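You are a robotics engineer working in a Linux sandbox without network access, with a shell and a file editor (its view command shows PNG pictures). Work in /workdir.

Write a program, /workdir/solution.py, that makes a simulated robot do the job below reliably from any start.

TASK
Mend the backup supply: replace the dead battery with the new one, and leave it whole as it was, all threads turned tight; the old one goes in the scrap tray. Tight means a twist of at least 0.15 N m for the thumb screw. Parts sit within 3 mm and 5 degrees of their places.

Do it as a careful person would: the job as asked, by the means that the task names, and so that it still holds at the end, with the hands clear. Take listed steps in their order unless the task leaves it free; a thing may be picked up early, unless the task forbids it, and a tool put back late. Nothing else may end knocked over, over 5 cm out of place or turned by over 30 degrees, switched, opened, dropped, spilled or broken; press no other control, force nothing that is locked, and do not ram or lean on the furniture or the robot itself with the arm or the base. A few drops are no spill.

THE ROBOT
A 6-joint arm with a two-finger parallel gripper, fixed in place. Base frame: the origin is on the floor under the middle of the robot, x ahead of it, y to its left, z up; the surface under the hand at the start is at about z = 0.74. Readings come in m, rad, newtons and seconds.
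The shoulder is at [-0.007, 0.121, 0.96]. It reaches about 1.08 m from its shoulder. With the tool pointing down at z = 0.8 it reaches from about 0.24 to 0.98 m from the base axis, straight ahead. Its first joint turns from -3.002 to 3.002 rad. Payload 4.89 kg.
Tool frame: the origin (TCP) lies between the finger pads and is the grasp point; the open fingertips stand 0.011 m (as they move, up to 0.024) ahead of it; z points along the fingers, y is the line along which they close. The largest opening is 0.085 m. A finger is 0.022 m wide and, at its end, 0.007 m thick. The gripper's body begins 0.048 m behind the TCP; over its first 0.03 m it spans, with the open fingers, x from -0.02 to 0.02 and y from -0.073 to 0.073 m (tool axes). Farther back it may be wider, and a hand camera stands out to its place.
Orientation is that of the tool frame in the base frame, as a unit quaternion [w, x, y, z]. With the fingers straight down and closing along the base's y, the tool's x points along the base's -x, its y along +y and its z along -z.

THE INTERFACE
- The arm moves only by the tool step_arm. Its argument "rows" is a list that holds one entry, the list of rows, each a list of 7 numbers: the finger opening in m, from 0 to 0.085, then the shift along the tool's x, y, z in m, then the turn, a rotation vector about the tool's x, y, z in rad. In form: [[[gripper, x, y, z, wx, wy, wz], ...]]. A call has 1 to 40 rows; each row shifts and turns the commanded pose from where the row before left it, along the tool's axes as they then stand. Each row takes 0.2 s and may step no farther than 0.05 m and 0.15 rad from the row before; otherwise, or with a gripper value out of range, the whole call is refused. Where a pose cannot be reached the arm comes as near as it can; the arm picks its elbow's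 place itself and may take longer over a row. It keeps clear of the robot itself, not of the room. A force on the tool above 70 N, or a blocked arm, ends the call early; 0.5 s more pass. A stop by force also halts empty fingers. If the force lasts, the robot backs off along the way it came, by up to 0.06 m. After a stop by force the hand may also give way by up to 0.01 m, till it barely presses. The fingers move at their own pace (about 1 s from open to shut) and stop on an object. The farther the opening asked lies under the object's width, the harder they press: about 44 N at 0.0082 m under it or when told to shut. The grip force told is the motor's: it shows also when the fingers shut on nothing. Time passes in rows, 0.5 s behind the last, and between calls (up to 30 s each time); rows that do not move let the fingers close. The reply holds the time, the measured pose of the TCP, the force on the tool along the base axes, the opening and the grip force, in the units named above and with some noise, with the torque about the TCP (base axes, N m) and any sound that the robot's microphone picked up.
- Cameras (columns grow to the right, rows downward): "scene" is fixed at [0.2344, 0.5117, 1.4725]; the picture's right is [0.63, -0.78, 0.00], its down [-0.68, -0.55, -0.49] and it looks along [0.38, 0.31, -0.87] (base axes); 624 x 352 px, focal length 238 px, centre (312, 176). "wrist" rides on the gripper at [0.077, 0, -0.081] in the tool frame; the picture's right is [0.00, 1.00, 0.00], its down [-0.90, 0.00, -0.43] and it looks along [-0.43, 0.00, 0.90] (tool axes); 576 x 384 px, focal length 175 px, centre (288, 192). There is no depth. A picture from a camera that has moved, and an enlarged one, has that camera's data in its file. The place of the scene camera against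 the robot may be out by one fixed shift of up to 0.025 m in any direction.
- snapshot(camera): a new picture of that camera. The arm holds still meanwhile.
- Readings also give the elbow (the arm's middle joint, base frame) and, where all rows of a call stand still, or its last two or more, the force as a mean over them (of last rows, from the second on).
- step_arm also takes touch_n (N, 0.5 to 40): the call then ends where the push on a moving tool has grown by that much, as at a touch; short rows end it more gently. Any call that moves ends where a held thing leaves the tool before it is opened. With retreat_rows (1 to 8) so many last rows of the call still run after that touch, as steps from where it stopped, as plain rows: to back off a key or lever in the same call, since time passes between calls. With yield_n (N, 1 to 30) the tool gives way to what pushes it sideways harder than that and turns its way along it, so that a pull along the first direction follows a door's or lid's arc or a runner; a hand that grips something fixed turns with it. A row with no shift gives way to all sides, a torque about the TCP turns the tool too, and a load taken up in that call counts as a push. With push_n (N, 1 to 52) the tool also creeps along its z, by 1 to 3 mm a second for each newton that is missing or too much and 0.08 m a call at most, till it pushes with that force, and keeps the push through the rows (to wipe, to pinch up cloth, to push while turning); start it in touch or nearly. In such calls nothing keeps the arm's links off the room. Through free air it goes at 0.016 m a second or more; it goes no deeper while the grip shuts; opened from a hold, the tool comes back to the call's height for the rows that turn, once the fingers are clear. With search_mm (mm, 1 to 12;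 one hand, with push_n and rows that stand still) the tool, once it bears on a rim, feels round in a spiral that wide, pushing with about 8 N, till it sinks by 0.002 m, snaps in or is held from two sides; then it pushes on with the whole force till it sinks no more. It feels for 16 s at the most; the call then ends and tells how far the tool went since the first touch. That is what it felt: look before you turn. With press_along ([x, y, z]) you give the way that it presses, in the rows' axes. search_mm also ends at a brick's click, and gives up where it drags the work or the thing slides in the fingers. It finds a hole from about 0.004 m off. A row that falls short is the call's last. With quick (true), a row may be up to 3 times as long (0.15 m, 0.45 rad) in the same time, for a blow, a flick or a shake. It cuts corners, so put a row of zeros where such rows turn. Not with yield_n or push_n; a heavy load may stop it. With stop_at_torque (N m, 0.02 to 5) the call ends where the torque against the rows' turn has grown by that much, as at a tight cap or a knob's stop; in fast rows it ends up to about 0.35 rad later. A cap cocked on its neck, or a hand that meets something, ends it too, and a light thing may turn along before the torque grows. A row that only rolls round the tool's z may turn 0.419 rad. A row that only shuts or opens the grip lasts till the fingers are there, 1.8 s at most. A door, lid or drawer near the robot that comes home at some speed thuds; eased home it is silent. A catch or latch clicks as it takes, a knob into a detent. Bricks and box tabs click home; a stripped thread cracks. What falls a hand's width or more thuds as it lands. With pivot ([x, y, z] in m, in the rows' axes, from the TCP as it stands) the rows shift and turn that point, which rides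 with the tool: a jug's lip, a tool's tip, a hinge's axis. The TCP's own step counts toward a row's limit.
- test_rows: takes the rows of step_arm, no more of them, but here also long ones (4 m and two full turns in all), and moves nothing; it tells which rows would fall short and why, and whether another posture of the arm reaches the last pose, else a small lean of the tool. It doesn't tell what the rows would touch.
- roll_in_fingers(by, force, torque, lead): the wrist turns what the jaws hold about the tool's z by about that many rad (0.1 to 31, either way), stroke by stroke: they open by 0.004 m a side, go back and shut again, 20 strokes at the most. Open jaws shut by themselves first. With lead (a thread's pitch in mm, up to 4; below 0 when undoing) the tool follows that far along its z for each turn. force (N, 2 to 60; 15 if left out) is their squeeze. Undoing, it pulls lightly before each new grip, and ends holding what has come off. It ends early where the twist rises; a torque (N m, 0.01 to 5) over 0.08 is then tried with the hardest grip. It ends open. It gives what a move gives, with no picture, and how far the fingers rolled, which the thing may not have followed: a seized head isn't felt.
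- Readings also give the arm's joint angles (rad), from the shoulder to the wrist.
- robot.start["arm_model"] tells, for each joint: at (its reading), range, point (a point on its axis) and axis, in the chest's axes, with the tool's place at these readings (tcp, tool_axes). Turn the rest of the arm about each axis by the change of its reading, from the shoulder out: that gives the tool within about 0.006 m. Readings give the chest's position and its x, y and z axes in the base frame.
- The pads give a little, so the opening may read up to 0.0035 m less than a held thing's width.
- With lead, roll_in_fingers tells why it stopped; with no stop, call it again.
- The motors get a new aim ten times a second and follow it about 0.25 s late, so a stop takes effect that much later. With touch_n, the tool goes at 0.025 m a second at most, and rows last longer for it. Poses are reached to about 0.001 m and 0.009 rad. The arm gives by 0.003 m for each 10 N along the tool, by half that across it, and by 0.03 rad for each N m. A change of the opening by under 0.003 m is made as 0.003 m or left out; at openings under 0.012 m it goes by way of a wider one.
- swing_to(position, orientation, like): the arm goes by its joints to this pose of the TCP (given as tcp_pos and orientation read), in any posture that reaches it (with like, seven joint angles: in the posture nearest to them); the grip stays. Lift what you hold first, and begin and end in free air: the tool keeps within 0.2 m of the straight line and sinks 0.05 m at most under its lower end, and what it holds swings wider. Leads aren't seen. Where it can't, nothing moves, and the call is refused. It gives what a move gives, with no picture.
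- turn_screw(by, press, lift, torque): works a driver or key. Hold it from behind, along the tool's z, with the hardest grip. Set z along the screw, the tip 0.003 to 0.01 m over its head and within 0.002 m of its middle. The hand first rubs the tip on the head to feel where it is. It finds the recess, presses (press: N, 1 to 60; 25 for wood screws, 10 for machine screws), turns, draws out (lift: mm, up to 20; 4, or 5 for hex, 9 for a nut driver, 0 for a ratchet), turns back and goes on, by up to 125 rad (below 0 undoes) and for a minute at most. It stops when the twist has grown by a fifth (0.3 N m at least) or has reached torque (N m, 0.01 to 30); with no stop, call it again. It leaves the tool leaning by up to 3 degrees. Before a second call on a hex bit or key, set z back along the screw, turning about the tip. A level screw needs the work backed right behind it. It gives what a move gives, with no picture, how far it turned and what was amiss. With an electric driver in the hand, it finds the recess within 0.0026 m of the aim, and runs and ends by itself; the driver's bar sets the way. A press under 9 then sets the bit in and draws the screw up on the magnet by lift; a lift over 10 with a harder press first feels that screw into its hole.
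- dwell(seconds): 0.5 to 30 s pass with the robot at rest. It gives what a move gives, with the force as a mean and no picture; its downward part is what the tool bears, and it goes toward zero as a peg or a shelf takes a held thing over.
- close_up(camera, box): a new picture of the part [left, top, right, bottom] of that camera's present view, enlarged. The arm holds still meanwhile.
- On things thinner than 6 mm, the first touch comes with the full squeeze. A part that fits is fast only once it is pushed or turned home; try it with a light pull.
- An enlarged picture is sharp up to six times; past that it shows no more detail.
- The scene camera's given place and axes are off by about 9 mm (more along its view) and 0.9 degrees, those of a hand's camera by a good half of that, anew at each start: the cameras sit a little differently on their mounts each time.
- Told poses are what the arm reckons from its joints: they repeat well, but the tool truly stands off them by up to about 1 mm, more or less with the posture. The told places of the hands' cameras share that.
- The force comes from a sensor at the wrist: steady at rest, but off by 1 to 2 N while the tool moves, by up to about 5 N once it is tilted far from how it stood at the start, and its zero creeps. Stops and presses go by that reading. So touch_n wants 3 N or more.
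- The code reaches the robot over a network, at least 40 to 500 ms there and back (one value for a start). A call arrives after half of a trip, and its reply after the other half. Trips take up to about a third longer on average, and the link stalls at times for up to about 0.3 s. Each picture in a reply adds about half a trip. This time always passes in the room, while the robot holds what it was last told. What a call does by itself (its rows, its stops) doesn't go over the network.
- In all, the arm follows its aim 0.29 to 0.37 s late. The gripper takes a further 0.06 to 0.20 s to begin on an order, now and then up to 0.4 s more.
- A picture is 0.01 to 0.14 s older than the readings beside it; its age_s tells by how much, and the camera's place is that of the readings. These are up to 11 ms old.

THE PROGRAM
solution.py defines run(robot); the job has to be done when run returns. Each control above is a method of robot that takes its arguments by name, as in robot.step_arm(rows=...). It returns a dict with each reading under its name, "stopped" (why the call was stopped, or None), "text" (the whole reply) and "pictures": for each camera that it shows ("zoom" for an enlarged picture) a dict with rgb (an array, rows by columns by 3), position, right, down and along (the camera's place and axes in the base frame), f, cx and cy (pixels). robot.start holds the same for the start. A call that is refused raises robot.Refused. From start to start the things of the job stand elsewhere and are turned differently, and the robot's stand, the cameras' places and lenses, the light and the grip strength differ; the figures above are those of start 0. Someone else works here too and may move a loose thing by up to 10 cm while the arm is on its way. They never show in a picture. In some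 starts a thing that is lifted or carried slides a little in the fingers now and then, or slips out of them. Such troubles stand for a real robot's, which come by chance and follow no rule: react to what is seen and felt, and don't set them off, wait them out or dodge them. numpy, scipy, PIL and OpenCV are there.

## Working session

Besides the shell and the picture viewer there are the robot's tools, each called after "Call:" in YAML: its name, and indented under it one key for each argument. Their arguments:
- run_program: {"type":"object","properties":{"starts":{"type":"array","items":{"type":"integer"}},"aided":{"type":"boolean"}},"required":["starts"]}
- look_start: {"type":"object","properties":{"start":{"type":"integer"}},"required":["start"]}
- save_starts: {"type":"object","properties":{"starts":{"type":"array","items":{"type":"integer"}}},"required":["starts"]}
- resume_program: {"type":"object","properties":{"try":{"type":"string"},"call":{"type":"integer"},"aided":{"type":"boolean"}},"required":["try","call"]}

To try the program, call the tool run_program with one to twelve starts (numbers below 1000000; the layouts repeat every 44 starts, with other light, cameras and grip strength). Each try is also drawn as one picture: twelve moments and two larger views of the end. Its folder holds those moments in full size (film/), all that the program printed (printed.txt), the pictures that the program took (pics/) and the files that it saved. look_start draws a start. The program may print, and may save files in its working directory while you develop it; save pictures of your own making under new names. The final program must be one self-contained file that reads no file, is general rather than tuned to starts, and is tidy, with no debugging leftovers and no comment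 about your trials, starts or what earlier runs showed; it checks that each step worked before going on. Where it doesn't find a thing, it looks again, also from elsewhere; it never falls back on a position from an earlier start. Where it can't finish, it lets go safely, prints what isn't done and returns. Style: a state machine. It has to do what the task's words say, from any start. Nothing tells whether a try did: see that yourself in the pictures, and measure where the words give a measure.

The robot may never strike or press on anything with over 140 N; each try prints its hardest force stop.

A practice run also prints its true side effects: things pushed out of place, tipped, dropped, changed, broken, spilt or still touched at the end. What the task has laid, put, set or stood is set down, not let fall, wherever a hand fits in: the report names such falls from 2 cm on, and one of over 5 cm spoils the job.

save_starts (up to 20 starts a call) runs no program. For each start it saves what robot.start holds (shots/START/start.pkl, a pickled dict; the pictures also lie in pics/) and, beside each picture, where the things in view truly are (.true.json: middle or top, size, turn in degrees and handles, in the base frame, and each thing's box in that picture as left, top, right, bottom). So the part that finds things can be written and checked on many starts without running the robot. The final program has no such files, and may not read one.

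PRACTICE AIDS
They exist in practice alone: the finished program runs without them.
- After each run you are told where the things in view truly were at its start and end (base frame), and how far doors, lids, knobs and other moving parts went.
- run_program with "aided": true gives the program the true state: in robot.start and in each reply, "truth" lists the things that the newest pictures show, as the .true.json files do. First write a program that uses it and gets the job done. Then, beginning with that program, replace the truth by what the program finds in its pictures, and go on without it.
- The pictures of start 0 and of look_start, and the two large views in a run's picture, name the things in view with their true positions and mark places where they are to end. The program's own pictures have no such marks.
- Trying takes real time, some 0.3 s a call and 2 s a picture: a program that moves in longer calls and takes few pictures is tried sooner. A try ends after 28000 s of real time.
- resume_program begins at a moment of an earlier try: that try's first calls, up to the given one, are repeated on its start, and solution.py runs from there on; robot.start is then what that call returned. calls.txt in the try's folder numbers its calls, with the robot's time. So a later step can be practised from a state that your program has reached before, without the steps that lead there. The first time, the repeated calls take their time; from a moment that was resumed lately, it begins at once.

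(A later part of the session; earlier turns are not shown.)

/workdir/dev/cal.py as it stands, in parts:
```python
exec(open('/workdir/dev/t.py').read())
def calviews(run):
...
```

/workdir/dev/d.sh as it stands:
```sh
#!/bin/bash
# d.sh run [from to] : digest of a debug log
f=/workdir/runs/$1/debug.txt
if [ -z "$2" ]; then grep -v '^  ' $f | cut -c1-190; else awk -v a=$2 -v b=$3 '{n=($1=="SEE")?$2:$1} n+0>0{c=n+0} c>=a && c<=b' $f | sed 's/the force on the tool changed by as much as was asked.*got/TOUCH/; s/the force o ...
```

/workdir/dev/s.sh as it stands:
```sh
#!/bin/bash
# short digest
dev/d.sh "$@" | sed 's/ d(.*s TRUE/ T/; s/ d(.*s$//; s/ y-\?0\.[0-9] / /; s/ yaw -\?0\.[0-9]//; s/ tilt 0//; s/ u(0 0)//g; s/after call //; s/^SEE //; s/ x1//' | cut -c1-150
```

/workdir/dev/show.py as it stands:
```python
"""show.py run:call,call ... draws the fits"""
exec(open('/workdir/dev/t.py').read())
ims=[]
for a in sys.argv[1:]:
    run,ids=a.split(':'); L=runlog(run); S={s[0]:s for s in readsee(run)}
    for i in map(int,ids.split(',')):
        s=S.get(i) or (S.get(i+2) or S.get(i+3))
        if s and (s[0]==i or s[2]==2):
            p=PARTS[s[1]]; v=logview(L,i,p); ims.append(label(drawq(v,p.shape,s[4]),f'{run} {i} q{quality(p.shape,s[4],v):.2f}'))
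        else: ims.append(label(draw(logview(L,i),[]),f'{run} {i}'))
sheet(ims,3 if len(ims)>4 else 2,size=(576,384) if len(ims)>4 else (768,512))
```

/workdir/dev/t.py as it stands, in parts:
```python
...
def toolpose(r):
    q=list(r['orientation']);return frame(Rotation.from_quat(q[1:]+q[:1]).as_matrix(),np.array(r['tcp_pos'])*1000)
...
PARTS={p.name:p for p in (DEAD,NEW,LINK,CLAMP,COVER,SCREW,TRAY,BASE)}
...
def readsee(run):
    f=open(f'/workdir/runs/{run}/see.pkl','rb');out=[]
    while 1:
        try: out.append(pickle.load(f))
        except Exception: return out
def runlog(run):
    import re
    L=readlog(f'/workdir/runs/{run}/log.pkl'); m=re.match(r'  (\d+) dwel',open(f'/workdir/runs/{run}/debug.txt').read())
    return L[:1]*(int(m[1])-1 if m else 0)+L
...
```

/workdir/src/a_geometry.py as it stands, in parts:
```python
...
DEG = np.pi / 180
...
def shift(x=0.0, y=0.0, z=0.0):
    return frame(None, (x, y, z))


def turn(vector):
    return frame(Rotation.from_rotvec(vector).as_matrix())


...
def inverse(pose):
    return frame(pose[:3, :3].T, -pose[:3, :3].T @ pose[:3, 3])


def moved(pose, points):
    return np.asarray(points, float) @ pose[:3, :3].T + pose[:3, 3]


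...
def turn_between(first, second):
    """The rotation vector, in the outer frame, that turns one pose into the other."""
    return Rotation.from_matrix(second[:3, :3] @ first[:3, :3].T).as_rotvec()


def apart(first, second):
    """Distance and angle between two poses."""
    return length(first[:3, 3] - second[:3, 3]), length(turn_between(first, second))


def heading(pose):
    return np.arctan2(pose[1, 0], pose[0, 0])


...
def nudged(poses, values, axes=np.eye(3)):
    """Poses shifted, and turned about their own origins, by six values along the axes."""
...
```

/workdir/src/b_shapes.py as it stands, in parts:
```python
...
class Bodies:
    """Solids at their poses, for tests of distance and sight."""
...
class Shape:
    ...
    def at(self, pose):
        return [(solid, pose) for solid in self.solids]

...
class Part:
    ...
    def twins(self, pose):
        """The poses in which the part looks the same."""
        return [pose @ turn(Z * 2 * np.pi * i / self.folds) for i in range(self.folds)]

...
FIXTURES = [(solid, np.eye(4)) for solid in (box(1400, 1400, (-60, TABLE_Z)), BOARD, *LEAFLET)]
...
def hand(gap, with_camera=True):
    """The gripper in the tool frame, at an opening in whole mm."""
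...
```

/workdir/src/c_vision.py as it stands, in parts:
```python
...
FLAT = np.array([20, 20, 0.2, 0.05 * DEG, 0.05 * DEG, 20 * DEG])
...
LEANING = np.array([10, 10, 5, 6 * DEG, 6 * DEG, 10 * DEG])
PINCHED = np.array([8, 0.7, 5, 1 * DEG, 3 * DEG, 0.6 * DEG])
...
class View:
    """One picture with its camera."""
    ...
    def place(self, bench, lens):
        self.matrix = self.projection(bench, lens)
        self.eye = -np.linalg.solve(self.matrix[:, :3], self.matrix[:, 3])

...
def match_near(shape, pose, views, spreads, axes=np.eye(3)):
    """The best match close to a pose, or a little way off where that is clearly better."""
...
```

Call:
run_program:
  starts: [9,15,2,3,4,5,6,8,10,11]
  aided: true

```text
start 9: the program ran to its end; ended at 744 s after 210 calls; force stops 0; side effects: none; picture: runs/018_start9/film.png
truly, at the start (base frame, m): new battery middle [0.727, 0.451, 0.781], turned 116.0 degrees; supply cover middle [0.459, 0.566, 0.816], turned -45.0 degrees; thumb screw middle [0.41, 0.615, 0.835], turned -45.0 degrees; ups scrap top [0.343, 0.796, 0.756], turned -45.0 degrees; blue staff t-shirt middle [0.808, 0.22, 0.784], its own corners (two of the hem, then the upper outer ends) [[0.747, 0.149, 0.743], [0.802, 0.241, 0.742], [0.842, 0.072, 0.752], [0.717, 0.214, 0.741]], the middle of its top edge [0.908, 0.276, 0.745], 12% lying open
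truly, at the end (base frame, m): supply cover middle [0.46, 0.566, 0.817], turned -45.0 degrees; thumb screw middle [0.41, 0.616, 0.835], turned 21.0 degrees; dead battery middle [0.343, 0.795, 0.785], turned -45.0 degrees; ups scrap top [0.343, 0.796, 0.756], turned -45.0 degrees; backup supply unit middle [0.459, 0.566, 0.791], turned -45.0 degrees; grey job board middle [0.467, 0.573, 0.746], turned -45.0 degrees; scrap tray middle [0.343, 0.796, 0.767], turned -45.0 degrees; backup supply leaflet middle [0.689, 0.739, 0.873], turned -44.0 degrees
The supply is mended.

start 15: the program ran to its end; ended at 1138 s after 317 calls; force stops 0; side effects: none; picture: runs/018_start15/film.png
truly, at the start (base frame, m): new battery middle [0.926, 0.441, 0.781], turned -38.0 degrees; supply cover middle [0.601, 0.566, 0.816], turned -45.0 degrees; thumb screw middle [0.552, 0.615, 0.835], turned -45.0 degrees; ups scrap top [0.484, 0.795, 0.756], turned -45.0 degrees; backup supply unit middle [0.601, 0.566, 0.791], turned -45.0 degrees; grey job board middle [0.608, 0.573, 0.746], turned -45.0 degrees
truly, at the end (base frame, m): supply cover middle [0.6, 0.565, 0.817], turned -45.0 degrees; thumb screw middle [0.551, 0.615, 0.839], turned 89.0 degrees; dead battery middle [0.497, 0.784, 0.785], turned -45.0 degrees; scrap tray middle [0.484, 0.796, 0.767], turned -45.0 degrees; backup supply unit middle [0.601, 0.566, 0.791], turned -45.0 degrees; backup supply leaflet middle [0.792, 0.788, 0.873], turned -47.0 degrees; grey job board middle [0.608, 0.573, 0.746], turned -45.0 degrees
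Setback while trying to take the terminal link off: the hand did not get where it should: stopped in row 12: the held thing left the tool; the commanded pose is now the measured one.
Setback while trying to put the cover on: the hand did not get where it should: stopped in row 8: the held thing left the tool; the commanded pose is now the measured one.
Setback while trying to take the cover off: the cover is not in the fingers as it was.
Setback while trying to take the cover off: the fingers cannot get at the cover.
Setback while trying to take the cover off: the fingers cannot get at the cover.
Setback while trying to take the cover off: the fingers cannot get at the cover.
Setback while trying to take the cover off: the fingers cannot get at the cover.
Not done: take the cover off; see that the thumb screw is safe; take the clamp off; take the terminal link off; put the dead battery in the scrap tray; put the new battery in; push the terminal link home; push the clamp home; put the cover on; set the thumb screw on its thread; tighten the thumb screw; check the finished work.

start 2: the program ran to its end; ended at 746 s after 212 calls; force stops 0; side effects: none; picture: runs/018_start2/film.png
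truly, at the start (base frame, m): new battery middle [0.73, 0.451, 0.781], turned -16.0 degrees; supply cover middle [0.495, 0.53, 0.816], turned -45.0 degrees; thumb screw middle [0.445, 0.58, 0.835], turned -45.0 degrees; ups scrap top [0.378, 0.76, 0.756], turned -45.0 degrees; backup supply unit middle [0.495, 0.53, 0.791], turned -45.0 degrees; grey job board middle [0.502, 0.537, 0.746], turned -45.0 degrees
truly, at the end (base frame, m): supply cover middle [0.495, 0.531, 0.817], turned -45.0 degrees; thumb screw middle [0.445, 0.58, 0.835], turned -14.0 degrees; dead battery middle [0.379, 0.761, 0.785], turned -45.0 degrees; ups scrap top [0.378, 0.76, 0.756], turned -45.0 degrees; backup supply unit middle [0.495, 0.53, 0.791], turned -45.0 degrees; grey job board middle [0.502, 0.537, 0.746], turned -45.0 degrees; scrap tray middle [0.378, 0.76, 0.767], turned -45.0 degrees; backup supply leaflet middle [0.746, 0.69, 0.873], turned -45.0 degrees
The supply is mended.

start 3: the program ran to its end; ended at 775 s after 213 calls; force stops 0; side effects: none; picture: runs/018_start3/film.png
truly, at the start (base frame, m): new battery middle [0.848, 0.344, 0.781], turned -126.0 degrees; supply cover middle [0.566, 0.53, 0.816], turned -45.0 degrees; thumb screw middle [0.516, 0.58, 0.835], turned -45.0 degrees; ups scrap top [0.449, 0.76, 0.756], turned -45.0 degrees
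truly, at the end (base frame, m): supply cover middle [0.565, 0.53, 0.817], turned -45.0 degrees; thumb screw middle [0.516, 0.58, 0.835], turned -10.0 degrees; dead battery middle [0.449, 0.76, 0.785], turned -45.0 degrees; ups scrap top [0.449, 0.76, 0.756], turned -45.0 degrees; backup supply unit middle [0.566, 0.53, 0.791], turned -45.0 degrees; grey job board middle [0.573, 0.537, 0.746], turned -45.0 degrees; scrap tray middle [0.449, 0.76, 0.767], turned -45.0 degrees; backup supply leaflet middle [0.765, 0.744, 0.873], turned -46.0 degrees
The supply is mended.

start 4: the program ran to its end; ended at 1296 s after 300 calls; force stops 0; side effects: none; picture: runs/018_start4/film.png
truly, at the start (base frame, m): new battery middle [0.791, 0.405, 0.781], turned -155.0 degrees; supply cover middle [0.601, 0.566, 0.816], turned -45.0 degrees; thumb screw middle [0.552, 0.615, 0.835], turned -45.0 degrees; ups scrap top [0.484, 0.795, 0.756], turned -45.0 degrees; backup supply unit middle [0.601, 0.566, 0.791], turned -45.0 degrees; grey job board middle [0.608, 0.573, 0.746], turned -45.0 degrees
truly, at the end (base frame, m): supply cover middle [0.6, 0.566, 0.817], turned -45.0 degrees; thumb screw middle [0.551, 0.615, 0.835], turned 25.0 degrees; dead battery middle [0.496, 0.783, 0.785], turned -45.0 degrees; ups scrap top [0.484, 0.796, 0.756], turned -45.0 degrees; backup supply unit middle [0.601, 0.566, 0.791], turned -45.0 degrees; grey job board middle [0.608, 0.573, 0.746], turned -45.0 degrees; scrap tray middle [0.484, 0.796, 0.767], turned -45.0 degrees; backup supply leaflet middle [0.826, 0.749, 0.873], turned -45.0 degrees
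Setback while trying to put the cover on: the hand did not get where it should: stopped in row 7: the held thing left the tool; the commanded pose is now the measured one.
The supply is mended.

start 5: the program ran to its end; ended at 736 s after 210 calls; force stops 0; side effects: none; picture: runs/018_start5/film.png
truly, at the start (base frame, m): new battery middle [0.777, 0.409, 0.781], turned 70.0 degrees; supply cover middle [0.601, 0.566, 0.816], turned -45.0 degrees; thumb screw middle [0.552, 0.615, 0.835], turned -45.0 degrees; ups scrap top [0.484, 0.795, 0.756], turned -45.0 degrees; backup supply unit middle [0.601, 0.566, 0.791], turned -45.0 degrees; grey job board middle [0.608, 0.573, 0.746], turned -45.0 degrees
truly, at the end (base frame, m): supply cover middle [0.601, 0.566, 0.817], turned -45.0 degrees; thumb screw middle [0.551, 0.615, 0.835], turned -8.0 degrees; dead battery middle [0.496, 0.784, 0.785], turned -45.0 degrees; ups scrap top [0.484, 0.796, 0.756], turned -45.0 degrees; backup supply unit middle [0.601, 0.566, 0.791], turned -45.0 degrees; grey job board middle [0.608, 0.573, 0.746], turned -45.0 degrees; scrap tray middle [0.484, 0.796, 0.767], turned -45.0 degrees; backup supply leaflet middle [0.788, 0.783, 0.873], turned -46.0 degrees
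The supply is mended.

start 6: the program ran to its end; ended at 748 s after 214 calls; force stops 0; side effects: none; picture: runs/018_start6/film.png
truly, at the start (base frame, m): new battery middle [0.647, 0.429, 0.781], turned -174.0 degrees; supply cover middle [0.46, 0.566, 0.816], turned -45.0 degrees; thumb screw middle [0.41, 0.615, 0.835], turned -45.0 degrees; ups scrap top [0.343, 0.795, 0.756], turned -45.0 degrees
truly, at the end (base frame, m): supply cover middle [0.46, 0.566, 0.817], turned -45.0 degrees; thumb screw middle [0.41, 0.615, 0.835], turned 24.0 degrees; dead battery middle [0.344, 0.795, 0.785], turned -45.0 degrees; ups scrap top [0.343, 0.796, 0.756], turned -45.0 degrees; backup supply unit middle [0.46, 0.566, 0.791], turned -45.0 degrees; grey job board middle [0.467, 0.573, 0.746], turned -45.0 degrees; scrap tray middle [0.343, 0.796, 0.767], turned -45.0 degrees; backup supply leaflet middle [0.708, 0.731, 0.873], turned -46.0 degrees
The supply is mended.

start 8: the program ran to its end; ended at 844 s after 267 calls; force stops 0; side effects: none; picture: runs/018_start8/film.png
truly, at the start (base frame, m): new battery middle [0.886, 0.438, 0.781], turned -19.0 degrees; supply cover middle [0.636, 0.53, 0.816], turned -45.0 degrees; thumb screw middle [0.587, 0.58, 0.835], turned -45.0 degrees; ups scrap top [0.52, 0.76, 0.756], turned -45.0 degrees
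truly, at the end (base frame, m): supply cover middle [0.636, 0.531, 0.817], turned -45.0 degrees; thumb screw middle [0.586, 0.58, 0.835], turned -57.0 degrees; dead battery middle [0.52, 0.76, 0.785], turned -45.0 degrees; ups scrap top [0.52, 0.76, 0.756], turned -45.0 degrees; backup supply unit middle [0.636, 0.53, 0.791], turned -45.0 degrees; grey job board middle [0.643, 0.537, 0.746], turned -45.0 degrees; scrap tray middle [0.52, 0.76, 0.767], turned -45.0 degrees; backup supply leaflet middle [0.838, 0.732, 0.873], turned -45.0 degrees
Setback while trying to put the new battery in: the place for the new battery does not take it.
The supply is mended.

start 10: the program ran to its end; ended at 782 s after 208 calls; force stops 0; side effects: none; picture: runs/018_start10/film.png
truly, at the start (base frame, m): new battery middle [0.838, 0.431, 0.781], turned -72.0 degrees; supply cover middle [0.566, 0.53, 0.816], turned -45.0 degrees; thumb screw middle [0.516, 0.58, 0.835], turned -45.0 degrees; ups scrap top [0.449, 0.76, 0.756], turned -45.0 degrees
truly, at the end (base frame, m): supply cover middle [0.566, 0.531, 0.817], turned -45.0 degrees; thumb screw middle [0.516, 0.58, 0.835], turned -11.0 degrees; dead battery middle [0.449, 0.761, 0.785], turned -45.0 degrees; ups scrap top [0.449, 0.76, 0.756], turned -45.0 degrees; backup supply unit middle [0.566, 0.53, 0.791], turned -45.0 degrees; grey job board middle [0.573, 0.537, 0.746], turned -45.0 degrees; scrap tray middle [0.449, 0.76, 0.767], turned -45.0 degrees; backup supply leaflet middle [0.767, 0.732, 0.873], turned -45.0 degrees
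The supply is mended.

start 11: the program ran to its end; ended at 782 s after 213 calls; force stops 0; side effects: none; picture: runs/018_start11/film.png
truly, at the start (base frame, m): new battery middle [0.727, 0.421, 0.781], turned 26.0 degrees; supply cover middle [0.53, 0.566, 0.816], turned -45.0 degrees; thumb screw middle [0.481, 0.615, 0.835], turned -45.0 degrees; ups scrap top [0.413, 0.796, 0.756], turned -45.0 degrees; backup supply unit middle [0.53, 0.566, 0.791], turned -45.0 degrees; grey job board middle [0.537, 0.573, 0.746], turned -45.0 degrees
truly, at the end (base frame, m): supply cover middle [0.53, 0.566, 0.817], turned -45.0 degrees; thumb screw middle [0.481, 0.616, 0.835], turned -4.0 degrees; dead battery middle [0.414, 0.796, 0.785], turned -45.0 degrees; ups scrap top [0.413, 0.796, 0.756], turned -45.0 degrees; backup supply unit middle [0.53, 0.566, 0.791], turned -45.0 degrees; grey job board middle [0.537, 0.573, 0.746], turned -45.0 degrees; scrap tray middle [0.413, 0.796, 0.767], turned -45.0 degrees; backup supply leaflet middle [0.738, 0.769, 0.873], turned -43.0 degrees
The supply is mended.
```

```bash
cd /workdir; dev/s.sh 018_start15 | sed -n '/REMOVE_LINK/,/SCRAP/p;/STATE FIT_COVER/,$p' | grep -v 'q=0\.[0-3]' | cut -c1-130 | head -70
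```

```text
STATE REMOVE_LINK 77
PLAN terminal link grip (0 0 17.8) open 56 goal (-40 -105 13.3) y0.0 u(-25 0) 0.4s
79 terminal link q=0.97 (-24.4 0 65) T (-23.8 0.9 59.8)
84 terminal link q=0.92 (-23.8 -1.5 79.4) u(-0.2 -0.1) T (-23.8 -0.6 73.8)
SETBACK the hand did not get where it should: stopped in row 12: the held thing left the tool; the commanded pose is now the measu
90 backup supply q=0.89 (0 -0.2 0.5) T (0.3 0.9 37.8)
STATE REMOVE_LINK 90
94 terminal link x2 q=0.53 (-40.7 -103.9 11.2) u(-10.3 8.2) T (-41.4 -104.5 7.8) tilt 14
98 terminal link x2 q=0.92 (-40.8 -104.8 13.9) u(-23.2 -0.9) T (-41.4 -104.5 7.8) tilt 14
98 terminal link x2 q=0.57 (-40.8 -104.8 13.8) u(-22.7 0.7 -97.4) T (-41.4 -104.5 7.8) tilt 14
98 terminal link x2 q=0.65 (-40.8 -104.7 13.5) y179.7 u(21.6 -2.7 -97.6) T (-41.4 -104.5 7.8) tilt 14
98 terminal link x2 q=0.41 (-40.8 -104.8 13.8) y179.9 u(22.7 0.7) T (-41.4 -104.5 7.8) tilt 14
100 backup supply q=0.87 (-0.1 0 0.9) u(0 0.4) T (0.3 0.9 37.8)
STATE SCRAP_BATTERY 100
STATE FIT_COVER 186
PLAN cover grip (0 0 51.8) open 34 goal (0.2 -0.2 57) y0.1 0.0s
189 cover q=0.86 (-219.9 -79.7 24.9) T (-219.6 -79.1 30.8)
193 cover q=0.90 (-220 -80.1 38.7) u(-0.3 0.5) T (-218.9 -79.8 44.8)
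SETBACK the hand did not get where it should: stopped in row 8: the held thing left the tool; the commanded pose is now the measur
199 backup supply q=0.82 (0.1 -0.1 0.5) T (0.3 0.9 37.8)
STATE FIT_COVER 199
207 cover x2 q=0.93 (-211.8 -72.2 24.9) y4.6 u(0.1 0.8) T (-211.1 -72.1 30.8) yaw 5.0
207 cover x2 q=0.99 (-211.8 -72.2 24.9) y4.6 u(0.1 -0.9) T (-211.1 -72.1 30.8) yaw 5.0
207 cover x2 q=0.99 (-211.8 -72.2 24.9) y-175.4 u(-0.1 0.9) T (-211.1 -72.1 30.8) yaw 5.0
207 cover x2 q=0.83 (-211.8 -72.2 24.9) y-175.4 u(-0.1 -0.8) T (-211.1 -72.1 30.8) yaw 5.0
PLAN cover grip (0 0 51.8) open 34 goal (0.1 -0.1 57) y0.1 0.0s
211 cover q=0.84 (-212.1 -72.6 24.9) y4.7 T (-211.1 -72.1 30.8) yaw 5.0
216 cover q=0.91 (-212.1 -73 37.9) y4.7 u(0 0.8) T (-211.1 -72.1 44.8) yaw 5.0
220 cover q=0.89 (0.1 -0.6 76.1) u(-0.4 -0.9) T (1 0.2 81.8)
225 cover q=0.83 (-0.5 -0.2 57.2) u(-0.4 -0.7) T (0.3 0.9 63.8)
227 cover q=0.95 (0.2 0.1 56.9) T (0.3 0.9 63.8)
STATE FIT_SCREW 227
229 thumb screw q=0.97 (-70 -0.2 95.9) y7.7 u(-0.1 0.3) T (-69.7 0.1 85.8) yaw 98.0
231 cover q=0.93 (-0.2 0 57) T (0.3 0.9 63.8)
STATE TIGHTEN_SCREW 231
242 cover q=0.94 (0.3 0.1 57) T (0.3 0.9 63.8)
STATE INSPECT 242
244 thumb screw q=0.99 (-70.2 -0.4 92.6) y24.5 u(-0.7 0.5) T (-69.7 0.1 81.8) yaw 41.0
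246 cover q=0.95 (-0.1 -0.1 56.9) u(-0.2 -0.1) T (0.3 0.9 63.8)
248 scrap tray q=0.75 (-244.6 79.8 15.5) T (-244.4 80 13.8)
250 dead battery q=0.80 (-227.8 80.5 30.7) u(-0.1 0.3) T (-227.4 81.4 31.8)
252 cover q=0.96 (0.1 0.1 57.1) T (0.3 0.9 63.8)
STATE LOOSEN_SCREW 252
265 cover q=0.96 (-0.1 -0.2 56.8) T (0.3 0.9 63.8)
STATE REMOVE_COVER 265
267 scrap tray q=0.75 (-244.5 80.1 15.5) T (-245.1 80.7 13.8)
PLAN cover grip (0 0 51.8) open 34 goal (-220 -80 25) y0.0 0.0s
269 cover q=0.85 (-0.6 -0.2 56.9) T (0.3 0.9 63.8)
SETBACK the cover is not in the fingers as it was
STATE REMOVE_COVER 282
284 scrap tray q=0.74 (-244.8 79.9 15.5) T (-245.1 80.7 13.8)
288 cover x2 q=0.94 (-0.1 -0.3 56.8) u(-0.1 1.9) T (0.3 -0.5 63.8)
292 cover x2 q=0.89 (-0.1 -0.8 57.1) u(0 -0.2) T (0.3 -0.5 63.8)
292 cover x2 q=0.97 (-0.1 -0.8 57.1) u(-0.1 0.2) T (0.3 -0.5 63.8)
292 cover x2 q=0.97 (-0.1 -0.8 57.1) y-179.7 u(0.1 -0.2) T (0.3 -0.5 63.8)
292 cover x2 q=0.81 (-0.1 -0.8 57.1) y-179.7 u(0.1 0.2) T (0.3 -0.5 63.8)
SETBACK the fingers cannot get at the cover
STATE REMOVE_COVER 298
300 scrap tray q=0.76 (-244.6 79.8 15.5) T (-245.1 80.7 13.8)
SETBACK the fingers cannot get at the cover
STATE REMOVE_COVER 306
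308 scrap tray q=0.76 (-244.7 79.7 15.6) T (-245.1 80.7 13.8)
SETBACK the fingers cannot get at the cover
STATE REMOVE_COVER 314
316 scrap tray q=0.75 (-244.6 79.8 15.6) T (-245.1 80.7 13.8)
SETBACK the fingers cannot get at the cover
```

```bash
cd /workdir && dev/s.sh 018_start4 | sed -n '/STATE FIT_COVER/,/TIGHTEN/p' | grep -v 'q=0\.[0-3]' | cut -c1-130; echo; dev/s.sh 018_start8 | sed -n '/STATE FIT_BAT/,/FIT_LINK/p' | grep -v 'q=0\.[0-3]' | cut -c1-130
```

```text
STATE FIT_COVER 157
PLAN cover grip (0 0 51.8) open 34 goal (-0.2 0.2 57) y-0.0 0.0s
159 cover q=0.74 (-220.6 -82.3 31.5) u(-0.2 -4.4) T (-218.9 -78.7 30.5)
163 cover q=0.86 (-219.6 -82.2 37.9) u(1 -8.9) T (-218.9 -80.1 43.5)
SETBACK the hand did not get where it should: stopped in row 7: the held thing left the tool; the commanded pose is now the measur
169 backup supply q=0.86 (-0.1 0.2 0.8) u(0 0.4) T (1 1.3 37.5)
STATE FIT_COVER 169
179 cover x2 q=0.94 (-219.2 -84.9 25) u(0.1 -0.5) T (-218.2 -83.6 30.5) yaw 1.0
179 cover x2 q=0.98 (-219.2 -84.9 25) u(0.2 0.4) T (-218.2 -83.6 30.5) yaw 1.0
179 cover x2 q=0.98 (-219.2 -84.9 25) y-179.3 u(-0.2 -0.4) T (-218.2 -83.6 30.5) yaw 1.0
179 cover x2 q=0.83 (-219.2 -84.9 25) y-179.3 u(-0.2 0.5) T (-218.2 -83.6 30.5) yaw 1.0
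PLAN cover grip (0 0 51.8) open 34 goal (-0.1 0.2 57) y-0.0 0.0s
181 cover q=0.85 (-219.3 -84.5 25) T (-218.2 -83.6 30.5) yaw 1.0
185 cover q=0.90 (-219.7 -85.3 38.5) u(-0.3 0.9) T (-218.9 -84.3 44.5)
187 cover q=0.91 (-0.2 -0.1 76.9) u(-0.2 -1.4) T (1 1.3 82.5) tilt 1
193 cover q=0.81 (-0.7 0.6 57.3) u(-0.5 -1.7) T (1 1.3 63.5)
195 cover q=0.94 (-0.7 0.4 57.1) T (1 1.3 63.5)
STATE FIT_SCREW 195
197 thumb screw q=0.96 (-69.9 -0.1 95.3) y1.4 u(0.1 0.2) T (-69 0.6 85.5) yaw 92.0
199 cover q=0.93 (-0.7 0.3 57) T (1 1.3 63.5)
STATE TIGHTEN_SCREW 199
STATE FIT_COVER 258
PLAN cover grip (0 0 51.8) open 34 goal (-0.2 0.2 57) y0.0 0.0s
260 cover q=0.86 (-219.7 -79.3 25) T (-218.2 -78 30.5)
264 cover q=0.92 (-219.7 -79.9 38.4) u(-0.3 1) T (-218.2 -79.4 44.5)
266 cover q=0.91 (0.3 0.1 75.9) u(0.3 -1.7) T (1 1.3 81.5) tilt 1
272 cover q=0.86 (-0.9 0.3 57.4) u(-0.5 -0.8) T (0.3 0.6 63.5)
274 cover q=0.92 (-0.8 -0.4 57.1) T (0.3 0.6 63.5)
STATE FIT_SCREW 274
276 thumb screw q=0.97 (-70.1 -0.2 95.6) y5.6 u(0.1 0.3) T (-69 0.6 85.5) yaw 131.0
278 cover q=0.92 (-0.7 -0.2 57) T (0.3 0.6 63.5)
STATE TIGHTEN_SCREW 278

STATE FIT_BATTERY 119
PLAN new battery grip (-5.8 0 30.4) u(17.4 0 -98.5) open 61 goal (27.8 -0.2 31) y0.2 0.6s
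122 new battery q=0.84 (241.9 110.8 26.7) y26.3 T (242.7 112.2 28.2) yaw 26.0
126 new battery q=0.82 (242.6 110.5 39.4) y26.3 u(0.1 0.2) T (243.4 111.5 41.2) yaw 26.0
130 new battery q=0.76 (24.7 -0.2 84.3) u(-8.1 1.2) T (29.2 0.4 87.2)
135 new battery q=0.81 (29.1 0.7 65.2) u(3.1 3.6) T (32 0.4 69.2) tilt 5
140 new battery q=0.73 (27.7 -0.2 66) u(-2.7 -0.2) T (31.3 -0.3 69.2) yaw 1.0 tilt 4
145 new battery q=0.75 (28.7 -0.2 67.6) u(-0.4 -1.1) T (32.7 -0.3 71.2) tilt 5
150 new battery q=0.67 (26.4 -0.6 65.6) u(0 -0.7) T (29.9 -0.3 69.2) tilt 6
155 new battery q=0.74 (28.1 -0.5 65.8) u(-0.4 -6.1) T (31.3 1.1 68.2) tilt 5
160 new battery q=0.75 (27.7 -1.2 65.4) u(0.2 -0.8) T (32 0.4 68.2) tilt 5
161 new battery q=0.76 (27.7 -1.2 65.4) u(0.2 -0.7) T (32 0.4 68.2) tilt 5
164 new battery q=0.74 (190.5 -69.8 40.3) u(2.8 1) T (194 -68.1 44.2) tilt 5
170 new battery q=0.82 (192.4 -69.1 25.1) u(-1.8 1.3) T (195.4 -68.1 28.2)
SETBACK the place for the new battery does not take it
173 backup supply q=0.80 (-0.2 -0.4 0.4) T (0.9 0.4 38.2)
STATE FIT_BATTERY 173
PLAN new battery grip (-3 0 30.6) open 61 goal (27.8 -0.3 31) y0.1 0.1s
175 new battery q=0.86 (193.5 -69.1 26.3) u(0.1 0.3) T (195.4 -68.1 28.2)
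181 new battery q=0.88 (193.4 -69.7 39.5) u(-0.3 1) T (194.7 -68.8 41.2)
183 new battery q=0.66 (27.5 -1 84.8) u(1.3 -1.2) T (28.5 -0.3 86.2) tilt 1
189 new battery q=0.71 (27 -0.6 31.5) u(0.2 -0.1) T (28.5 -0.3 33.2)
191 backup supply q=0.85 (0 -0.5 0.9) u(0 0.2) T (0.9 0.4 38.2)
STATE FIT_LINK 191
```

```bash
cd /workdir && dev/s.sh 018_start4 | sed -n '/STATE REMOVE_COVER/,/KEEP/p' | head -9; dev/s.sh 018_start8 122 135; python dev/show.py 018_start8:126,130,135,183 018_start4:159,163
```

```text
STATE REMOVE_COVER 37
39 scrap tray q=0.77 (-244.9 79.6 15.2) T (-244.4 81.1 13.5)
PLAN cover grip (0 0 51.8) open 34 goal (-220 -80 25) y0.0 0.2s
42 cover q=0.86 (0.1 0 57) T (1 1.3 63.5)
46 cover q=0.82 (-0.5 -0.5 70.8) u(-0.6 0.2) T (1 -0.1 76.5)
48 cover q=0.91 (-219.6 -79.7 40.3) u(-0.3 0.8) T (-218.9 -78.7 46.5)
53 cover q=0.72 (-220.6 -82.7 31.6) u(-0.2 -4.4) T (-218.9 -78.7 30.5)
55 backup supply q=0.87 (0.1 0 0.8) u(0 0.4) T (1 1.3 37.5)
STATE KEEP_SCREW 55
122 new battery q=0.84 (241.9 110.8 26.7) y26.3 T (242.7 112.2 28.2) yaw 26.0
  123 step12T5 t=428.2 (236.8 107.8 56.6) y26.3 u(17.3 -0.4 -98.5) F(-0.7 -0.3 -0.1) gap=61.2/0.1
  124 step3 t=430.1 (236.3 108 57) y26.3 u(17.3 -0.4 -98.5) F(-2.1 1.7 0.8) gap=42.9/44.5
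  125 step9T30 t=432.7 (236.9 107.9 69.7) y26.3 u(17.1 -0.4 -98.5) F(-0.8 0.3 -5.5) gap=42.9/44.6
126 new battery q=0.82 (242.6 110.5 39.4) y26.3 u(0.1 0.2) T (243.4 111.5 41.2) yaw 26.0
  127 step17 t=437.6 (20.7 1.4 116.3) u(17.3 0.1 -98.5) F(-0.1 -0.1 -6.1) gap=42.9/45.0
  128 step2 t=438.8 (20.5 0.5 115.4) u(17.1 0.3 -98.5) F(-0.2 0.2 -5.4) gap=42.9/44.8
  129 step2 t=439.9 (21.6 0.4 115.7) u(17.1 0.3 -98.5) F(-0.4 0.1 -5.7) gap=42.9/44.9
130 new battery q=0.76 (24.7 -0.2 84.3) u(-8.1 1.2) T (29.2 0.4 87.2)
  131 step2 t=441.8 (22.2 0.4 116.5) u(25 1.7 -96.8) F(-0.4 0.5 -5.3) gap=42.9/44.6
  132 step6T5 t=443.8 (22.7 1.1 96.5) u(25 1.7 -96.8) F(-0.6 0.4 -5.6) gap=42.9/44.5
  133 step24T12 t=446.2 (21.6 1.1 89.3) u(25.9 1.3 -96.6) F(-1.5 0.4 -3.2) gap=42.9/45.3 stopped in row 9: TOUCH 
  134 step4 t=447.7 (22.1 1 96.4) u(25.7 1.3 -96.6) F(-0.8 -0.2 -6.4) gap=42.9/45.0
135 new battery q=0.81 (29.1 0.7 65.2) u(3.1 3.6) T (32 0.4 69.2) tilt 5
```

View /workdir/pics/m.png

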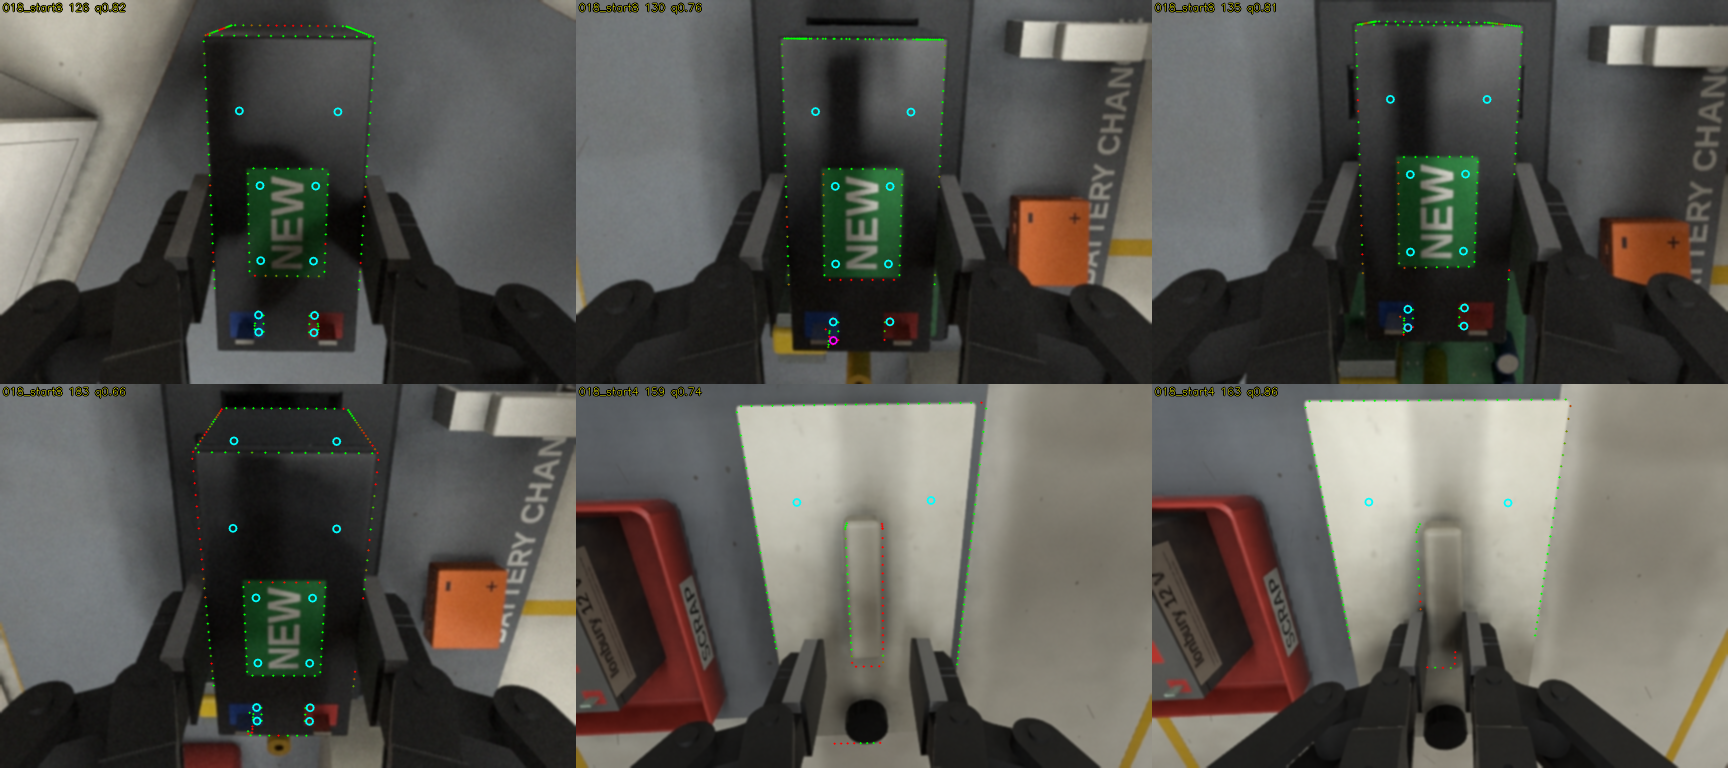

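```bash
cd /workdir && cat > dev/mkbench.py <<'E'
exec(open('/workdir/dev/t.py').read())
import os
UP={'dead battery':-3.2,'new battery':-3.2,'cover':-7.5,'battery clamp':3.3,'terminal link':4,'thumb screw':7.2,'scrap tray':0,'backup supply':-39}
os.makedirs('/workdir/dev/bench',exist_ok=True)
for run in sys.argv[1:]:
    run=os.path.basename(run); L=runlog(run); out=[]; S=readsee(run)
    B=L[S[0][0]][2]['state']['bench']
    c=next(t for t in L[0][2]['truth'] if 'cover' in t['name'])['centre']
    off=np.mean([moved(inverse(B),np.array(t['centre'])*1000)-s[4][:3,3]*[1,1,0]-[0,0,39] for s in S if s[1]=='backup supply' and s[5]>.7 for t in L[s[0]][2]['truth'] if t['name']=='backup supply unit'],0)
    for s in S:
        n,name,k,prior,got,q,a=s; r=L[n][2]
        t=next((t for t in r['truth'] if name in t['name'] and 'centre' in t and 'leaflet' not in t['name']),None)
        if k!=1 or not t or t['tilt']: continue
        T=shift(*moved(inverse(B),np.array(t['centre'])*1000)-off+Z*UP[name])@turn(Z*(t['yaw']*DEG-heading(B)-(np.pi/2 if 'clamp' in name else 0)))
        last=next(x[2] for x in L[n::-1] if 'tcp_pos' in x[2])
        out.append(dict(run=run,n=n,name=name,T=T,prior=prior,got=got,q=q,a=a,pic=dict(r['pictures']['zoom'].items()),st=r['state'],tool=inverse(B)@toolpose(last),gap=round(min(85,last['finger_gap']*1000))))
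    pickle.dump(out,open(f'/workdir/dev/bench/{run}.pkl','wb')); print(run,len(out),off)
E
cat > dev/bench.py <<'E'
import os; os.environ['OMP_NUM_THREADS']=os.environ['OPENBLAS_NUM_THREADS']='1'
exec(open('/workdir/dev/t.py').read())
cv2.setNumThreads(0)
import multiprocessing as mp
CASES=[c for f in sorted(glob.glob('/workdir/dev/bench/*.pkl')) for c in pickle.load(open(f,'rb'))]
def caseview(c):
    p=dict(c['pic']); 
    if p['rgb'].ndim<3: p['rgb']=cv2.imdecode(p['rgb'],1)
    st=c['st']; v=View(p); v.place(st['bench'],st['lens'])
    pl=FIXTURES+[it for nm,T in st['poses'].items() if nm!=c['name'] for it in PARTS[nm].shape.at(T)]+hand(c['gap'],False).at(c['tool'])
    if st['load'] and st['load']!=c['name']: pl+=PARTS[st['load']].shape.at(c['tool']@st['in_hand'])
    v.screens=Bodies(pl); return v
def kind(c): return 'held' if c['st']['load']==c['name'] else 'flat' if c['a'][0][2]<1 else 'free'
def err(c,P):
    p=PARTS[c['name']]; T=min(p.twins(c['T']),key=lambda t:apart(t,P)[1]); return np.r_[(P-T)[:3,3],turn_between(T,P)/DEG]
def bench(f,pick=lambda c:True,lim=2,show=True):
    global _f; _f=f; ids=[i for i,c in enumerate(CASES) if pick(c)]
    for p in PARTS.values(): p.shape.templates
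    with mp.Pool(2) as P: R=P.map(_one,ids)
    G={}
    for i,r in zip(ids,R): G.setdefault((CASES[i]['name'],kind(CASES[i])),[]).append((i,*r))
    for k,g in sorted(G.items()):
        q=np.array([x[1] for x in g]); E=np.array([x[2] for x in g]); bad=np.abs(E).max(1)>lim
        print(f'{k[0][-7:]:7s} {k[1]} n={len(g):2d} q {q.min():.2f}/{q.mean():.2f} bias',E[~bad].mean(0).round(1),'sd',E[~bad].std(0).round(1),'bad',bad.sum(),*([f"{CASES[x[0]]['run'][1:3]}/{CASES[x[0]]['run'][9:]}:{CASES[x[0]]['n']}({np.abs(x[2]).max():.1f})" for x,b in zip(g,bad) if b][:4] if show else []))
    return dict(zip(ids,R))
def _one(i):
    c=CASES[i]; m=_f(c,caseview(c),np.random.default_rng(i)); return m.quality,err(c,m.pose),m.pose
def standard(noise):
    def f(c,v,rng):
        k=kind(c); sp={'held':PINCHED,'flat':FLAT,'free':LEANING}[k]; ax=c['tool'][:3,:3] if k=='held' else np.eye(3)
        w=np.array({'held':[1,0,1,0,1,0],'flat':[1,1,0,0,0,1],'free':[1,1,1,.5,.5,1]}[k])*np.repeat([1,DEG],3)
        return match_near(PARTS[c['name']].shape,nudged(c['T'],rng.normal(size=6)*w*noise,ax),[v],sp,ax)
    return f
E
python dev/mkbench.py runs/018_* runs/017_start{1,7,15} | cut -c1-60; cat > /tmp/b1.py <<'E'
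exec(open('/workdir/dev/bench.py').read())
t0=time.time(); bench(standard(0),lambda c:c['name']!='backup supply'); print(time.time()-t0)
E
python /tmp/b1.py
```

```text
018_start10 50 [ 1.42  0.5  -0.49]
018_start11 48 [ 1.33 -1.21 -0.47]
018_start15 66 [ 0.29  1.06 -1.25]
018_start2 47 [-0.16 -1.27 -1.2 ]
018_start3 45 [ 0.25 -0.1  -0.46]
018_start4 71 [ 1.    1.24 -1.48]
018_start5 46 [ 0.46  1.64 -0.43]
018_start6 47 [ 0.27 -0.06 -0.95]
018_start8 49 [ 1.09  0.76 -0.84]
018_start9 47 [ 0.92 -1.45  0.4 ]
017_start1 48 [ 0.31  0.32 -0.25]
017_start7 47 [0.65 1.63 0.57]
017_start15 44 [ 0.48  0.84 -0.08]
y clamp flat n=26 q 0.77/0.91 bias [-0.   0.7  0.3  0.  -0.   0. ] sd [0.4 0.3 0.3 0.  0.  0.1] bad 0
y clamp free n=26 q 0.74/0.92 bias [-0.   0.3  1.   0.  -0.1  0. ] sd [0.4 0.4 0.4 0.2 0.1 0.2] bad 0
y clamp held n=38 q 0.64/0.77 bias [-0.   0.7  0.6  0.2 -0.1  0. ] sd [0.3 0.4 0.3 0.2 0.2 0.1] bad 0
cover   flat n=100 q 0.80/0.90 bias [-0.1 -0.  -0.1  0.   0.   0.1] sd [0.3 0.3 0.2 0.  0.  0.1] bad 0
cover   free n=40 q 0.72/0.86 bias [-0.1  0.1 -0.1 -0.1  0.1  0.1] sd [0.4 0.5 0.4 0.4 0.1 0.1] bad 1 18/4:53(7.1)
cover   held n=44 q 0.75/0.87 bias [-0.2  0.1  0.1  0.1  0.2  0.1] sd [0.5 0.4 0.3 0.5 0.1 0.2] bad 0
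battery flat n=13 q 0.82/0.85 bias [-0.6 -0.   0.2  0.   0.   0.1] sd [0.6 0.4 0.2 0.1 0.  0.1] bad 0
battery free n=26 q 0.78/0.88 bias [-0.  -0.2  0.9 -0.1 -0.1 -0. ] sd [0.5 0.4 0.2 0.2 0.2 0.2] bad 0
battery held n=17 q 0.75/0.83 bias [-0.6  0.   0.4  0.1  0.   0.1] sd [0.4 0.4 0.4 0.3 0.3 0.1] bad 0
battery flat n=16 q 0.78/0.86 bias [0.  0.2 0.4 0.1 0.1 0. ] sd [0.5 0.7 0.3 0.1 0.1 0.3] bad 0
battery free n=16 q 0.67/0.76 bias [-0.4  0.2  0.6  0.   0.3  0. ] sd [0.7 0.4 0.7 0.3 0.5 0.2] bad 0
battery held n=27 q 0.66/0.81 bias [ 0.   0.2  0.8 -0.1 -0.  -0. ] sd [0.4 0.4 0.5 0.3 0.4 0.2] bad 1 18/8:130(4.6)
ap tray flat n=58 q 0.64/0.81 bias [0.2 0.1 0.2 0.  0.  0.1] sd [0.5 0.5 0.1 0.  0.  0.1] bad 0
al link flat n=13 q 0.92/0.98 bias [-0.3  0.   0.3  0.  -0.   0.1] sd [0.2 0.3 0.1 0.  0.  0.1] bad 0
al link free n=13 q 0.96/0.98 bias [ 0.1 -0.1  1.  -0.4  0.1  0.1] sd [0.2 0.3 0.2 0.1 0.1 0.1] bad 0
al link held n=23 q 0.85/0.89 bias [ 0.1  0.1  0.8 -0.2  0.1  0.1] sd [0.4 0.5 0.4 0.1 0.1 0.1] bad 0
b screw free n=40 q 0.90/0.97 bias [ 0.1 -0.1  1.4  0.2 -0.   0.3] sd [0.3 0.5 0.3 0.4 0.3 0.7] bad 15 17/7:207(4.8) 18/10:59(3.8) 18/10:181(4.0) 18/10:199(3.8)
128.75306487083435
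```

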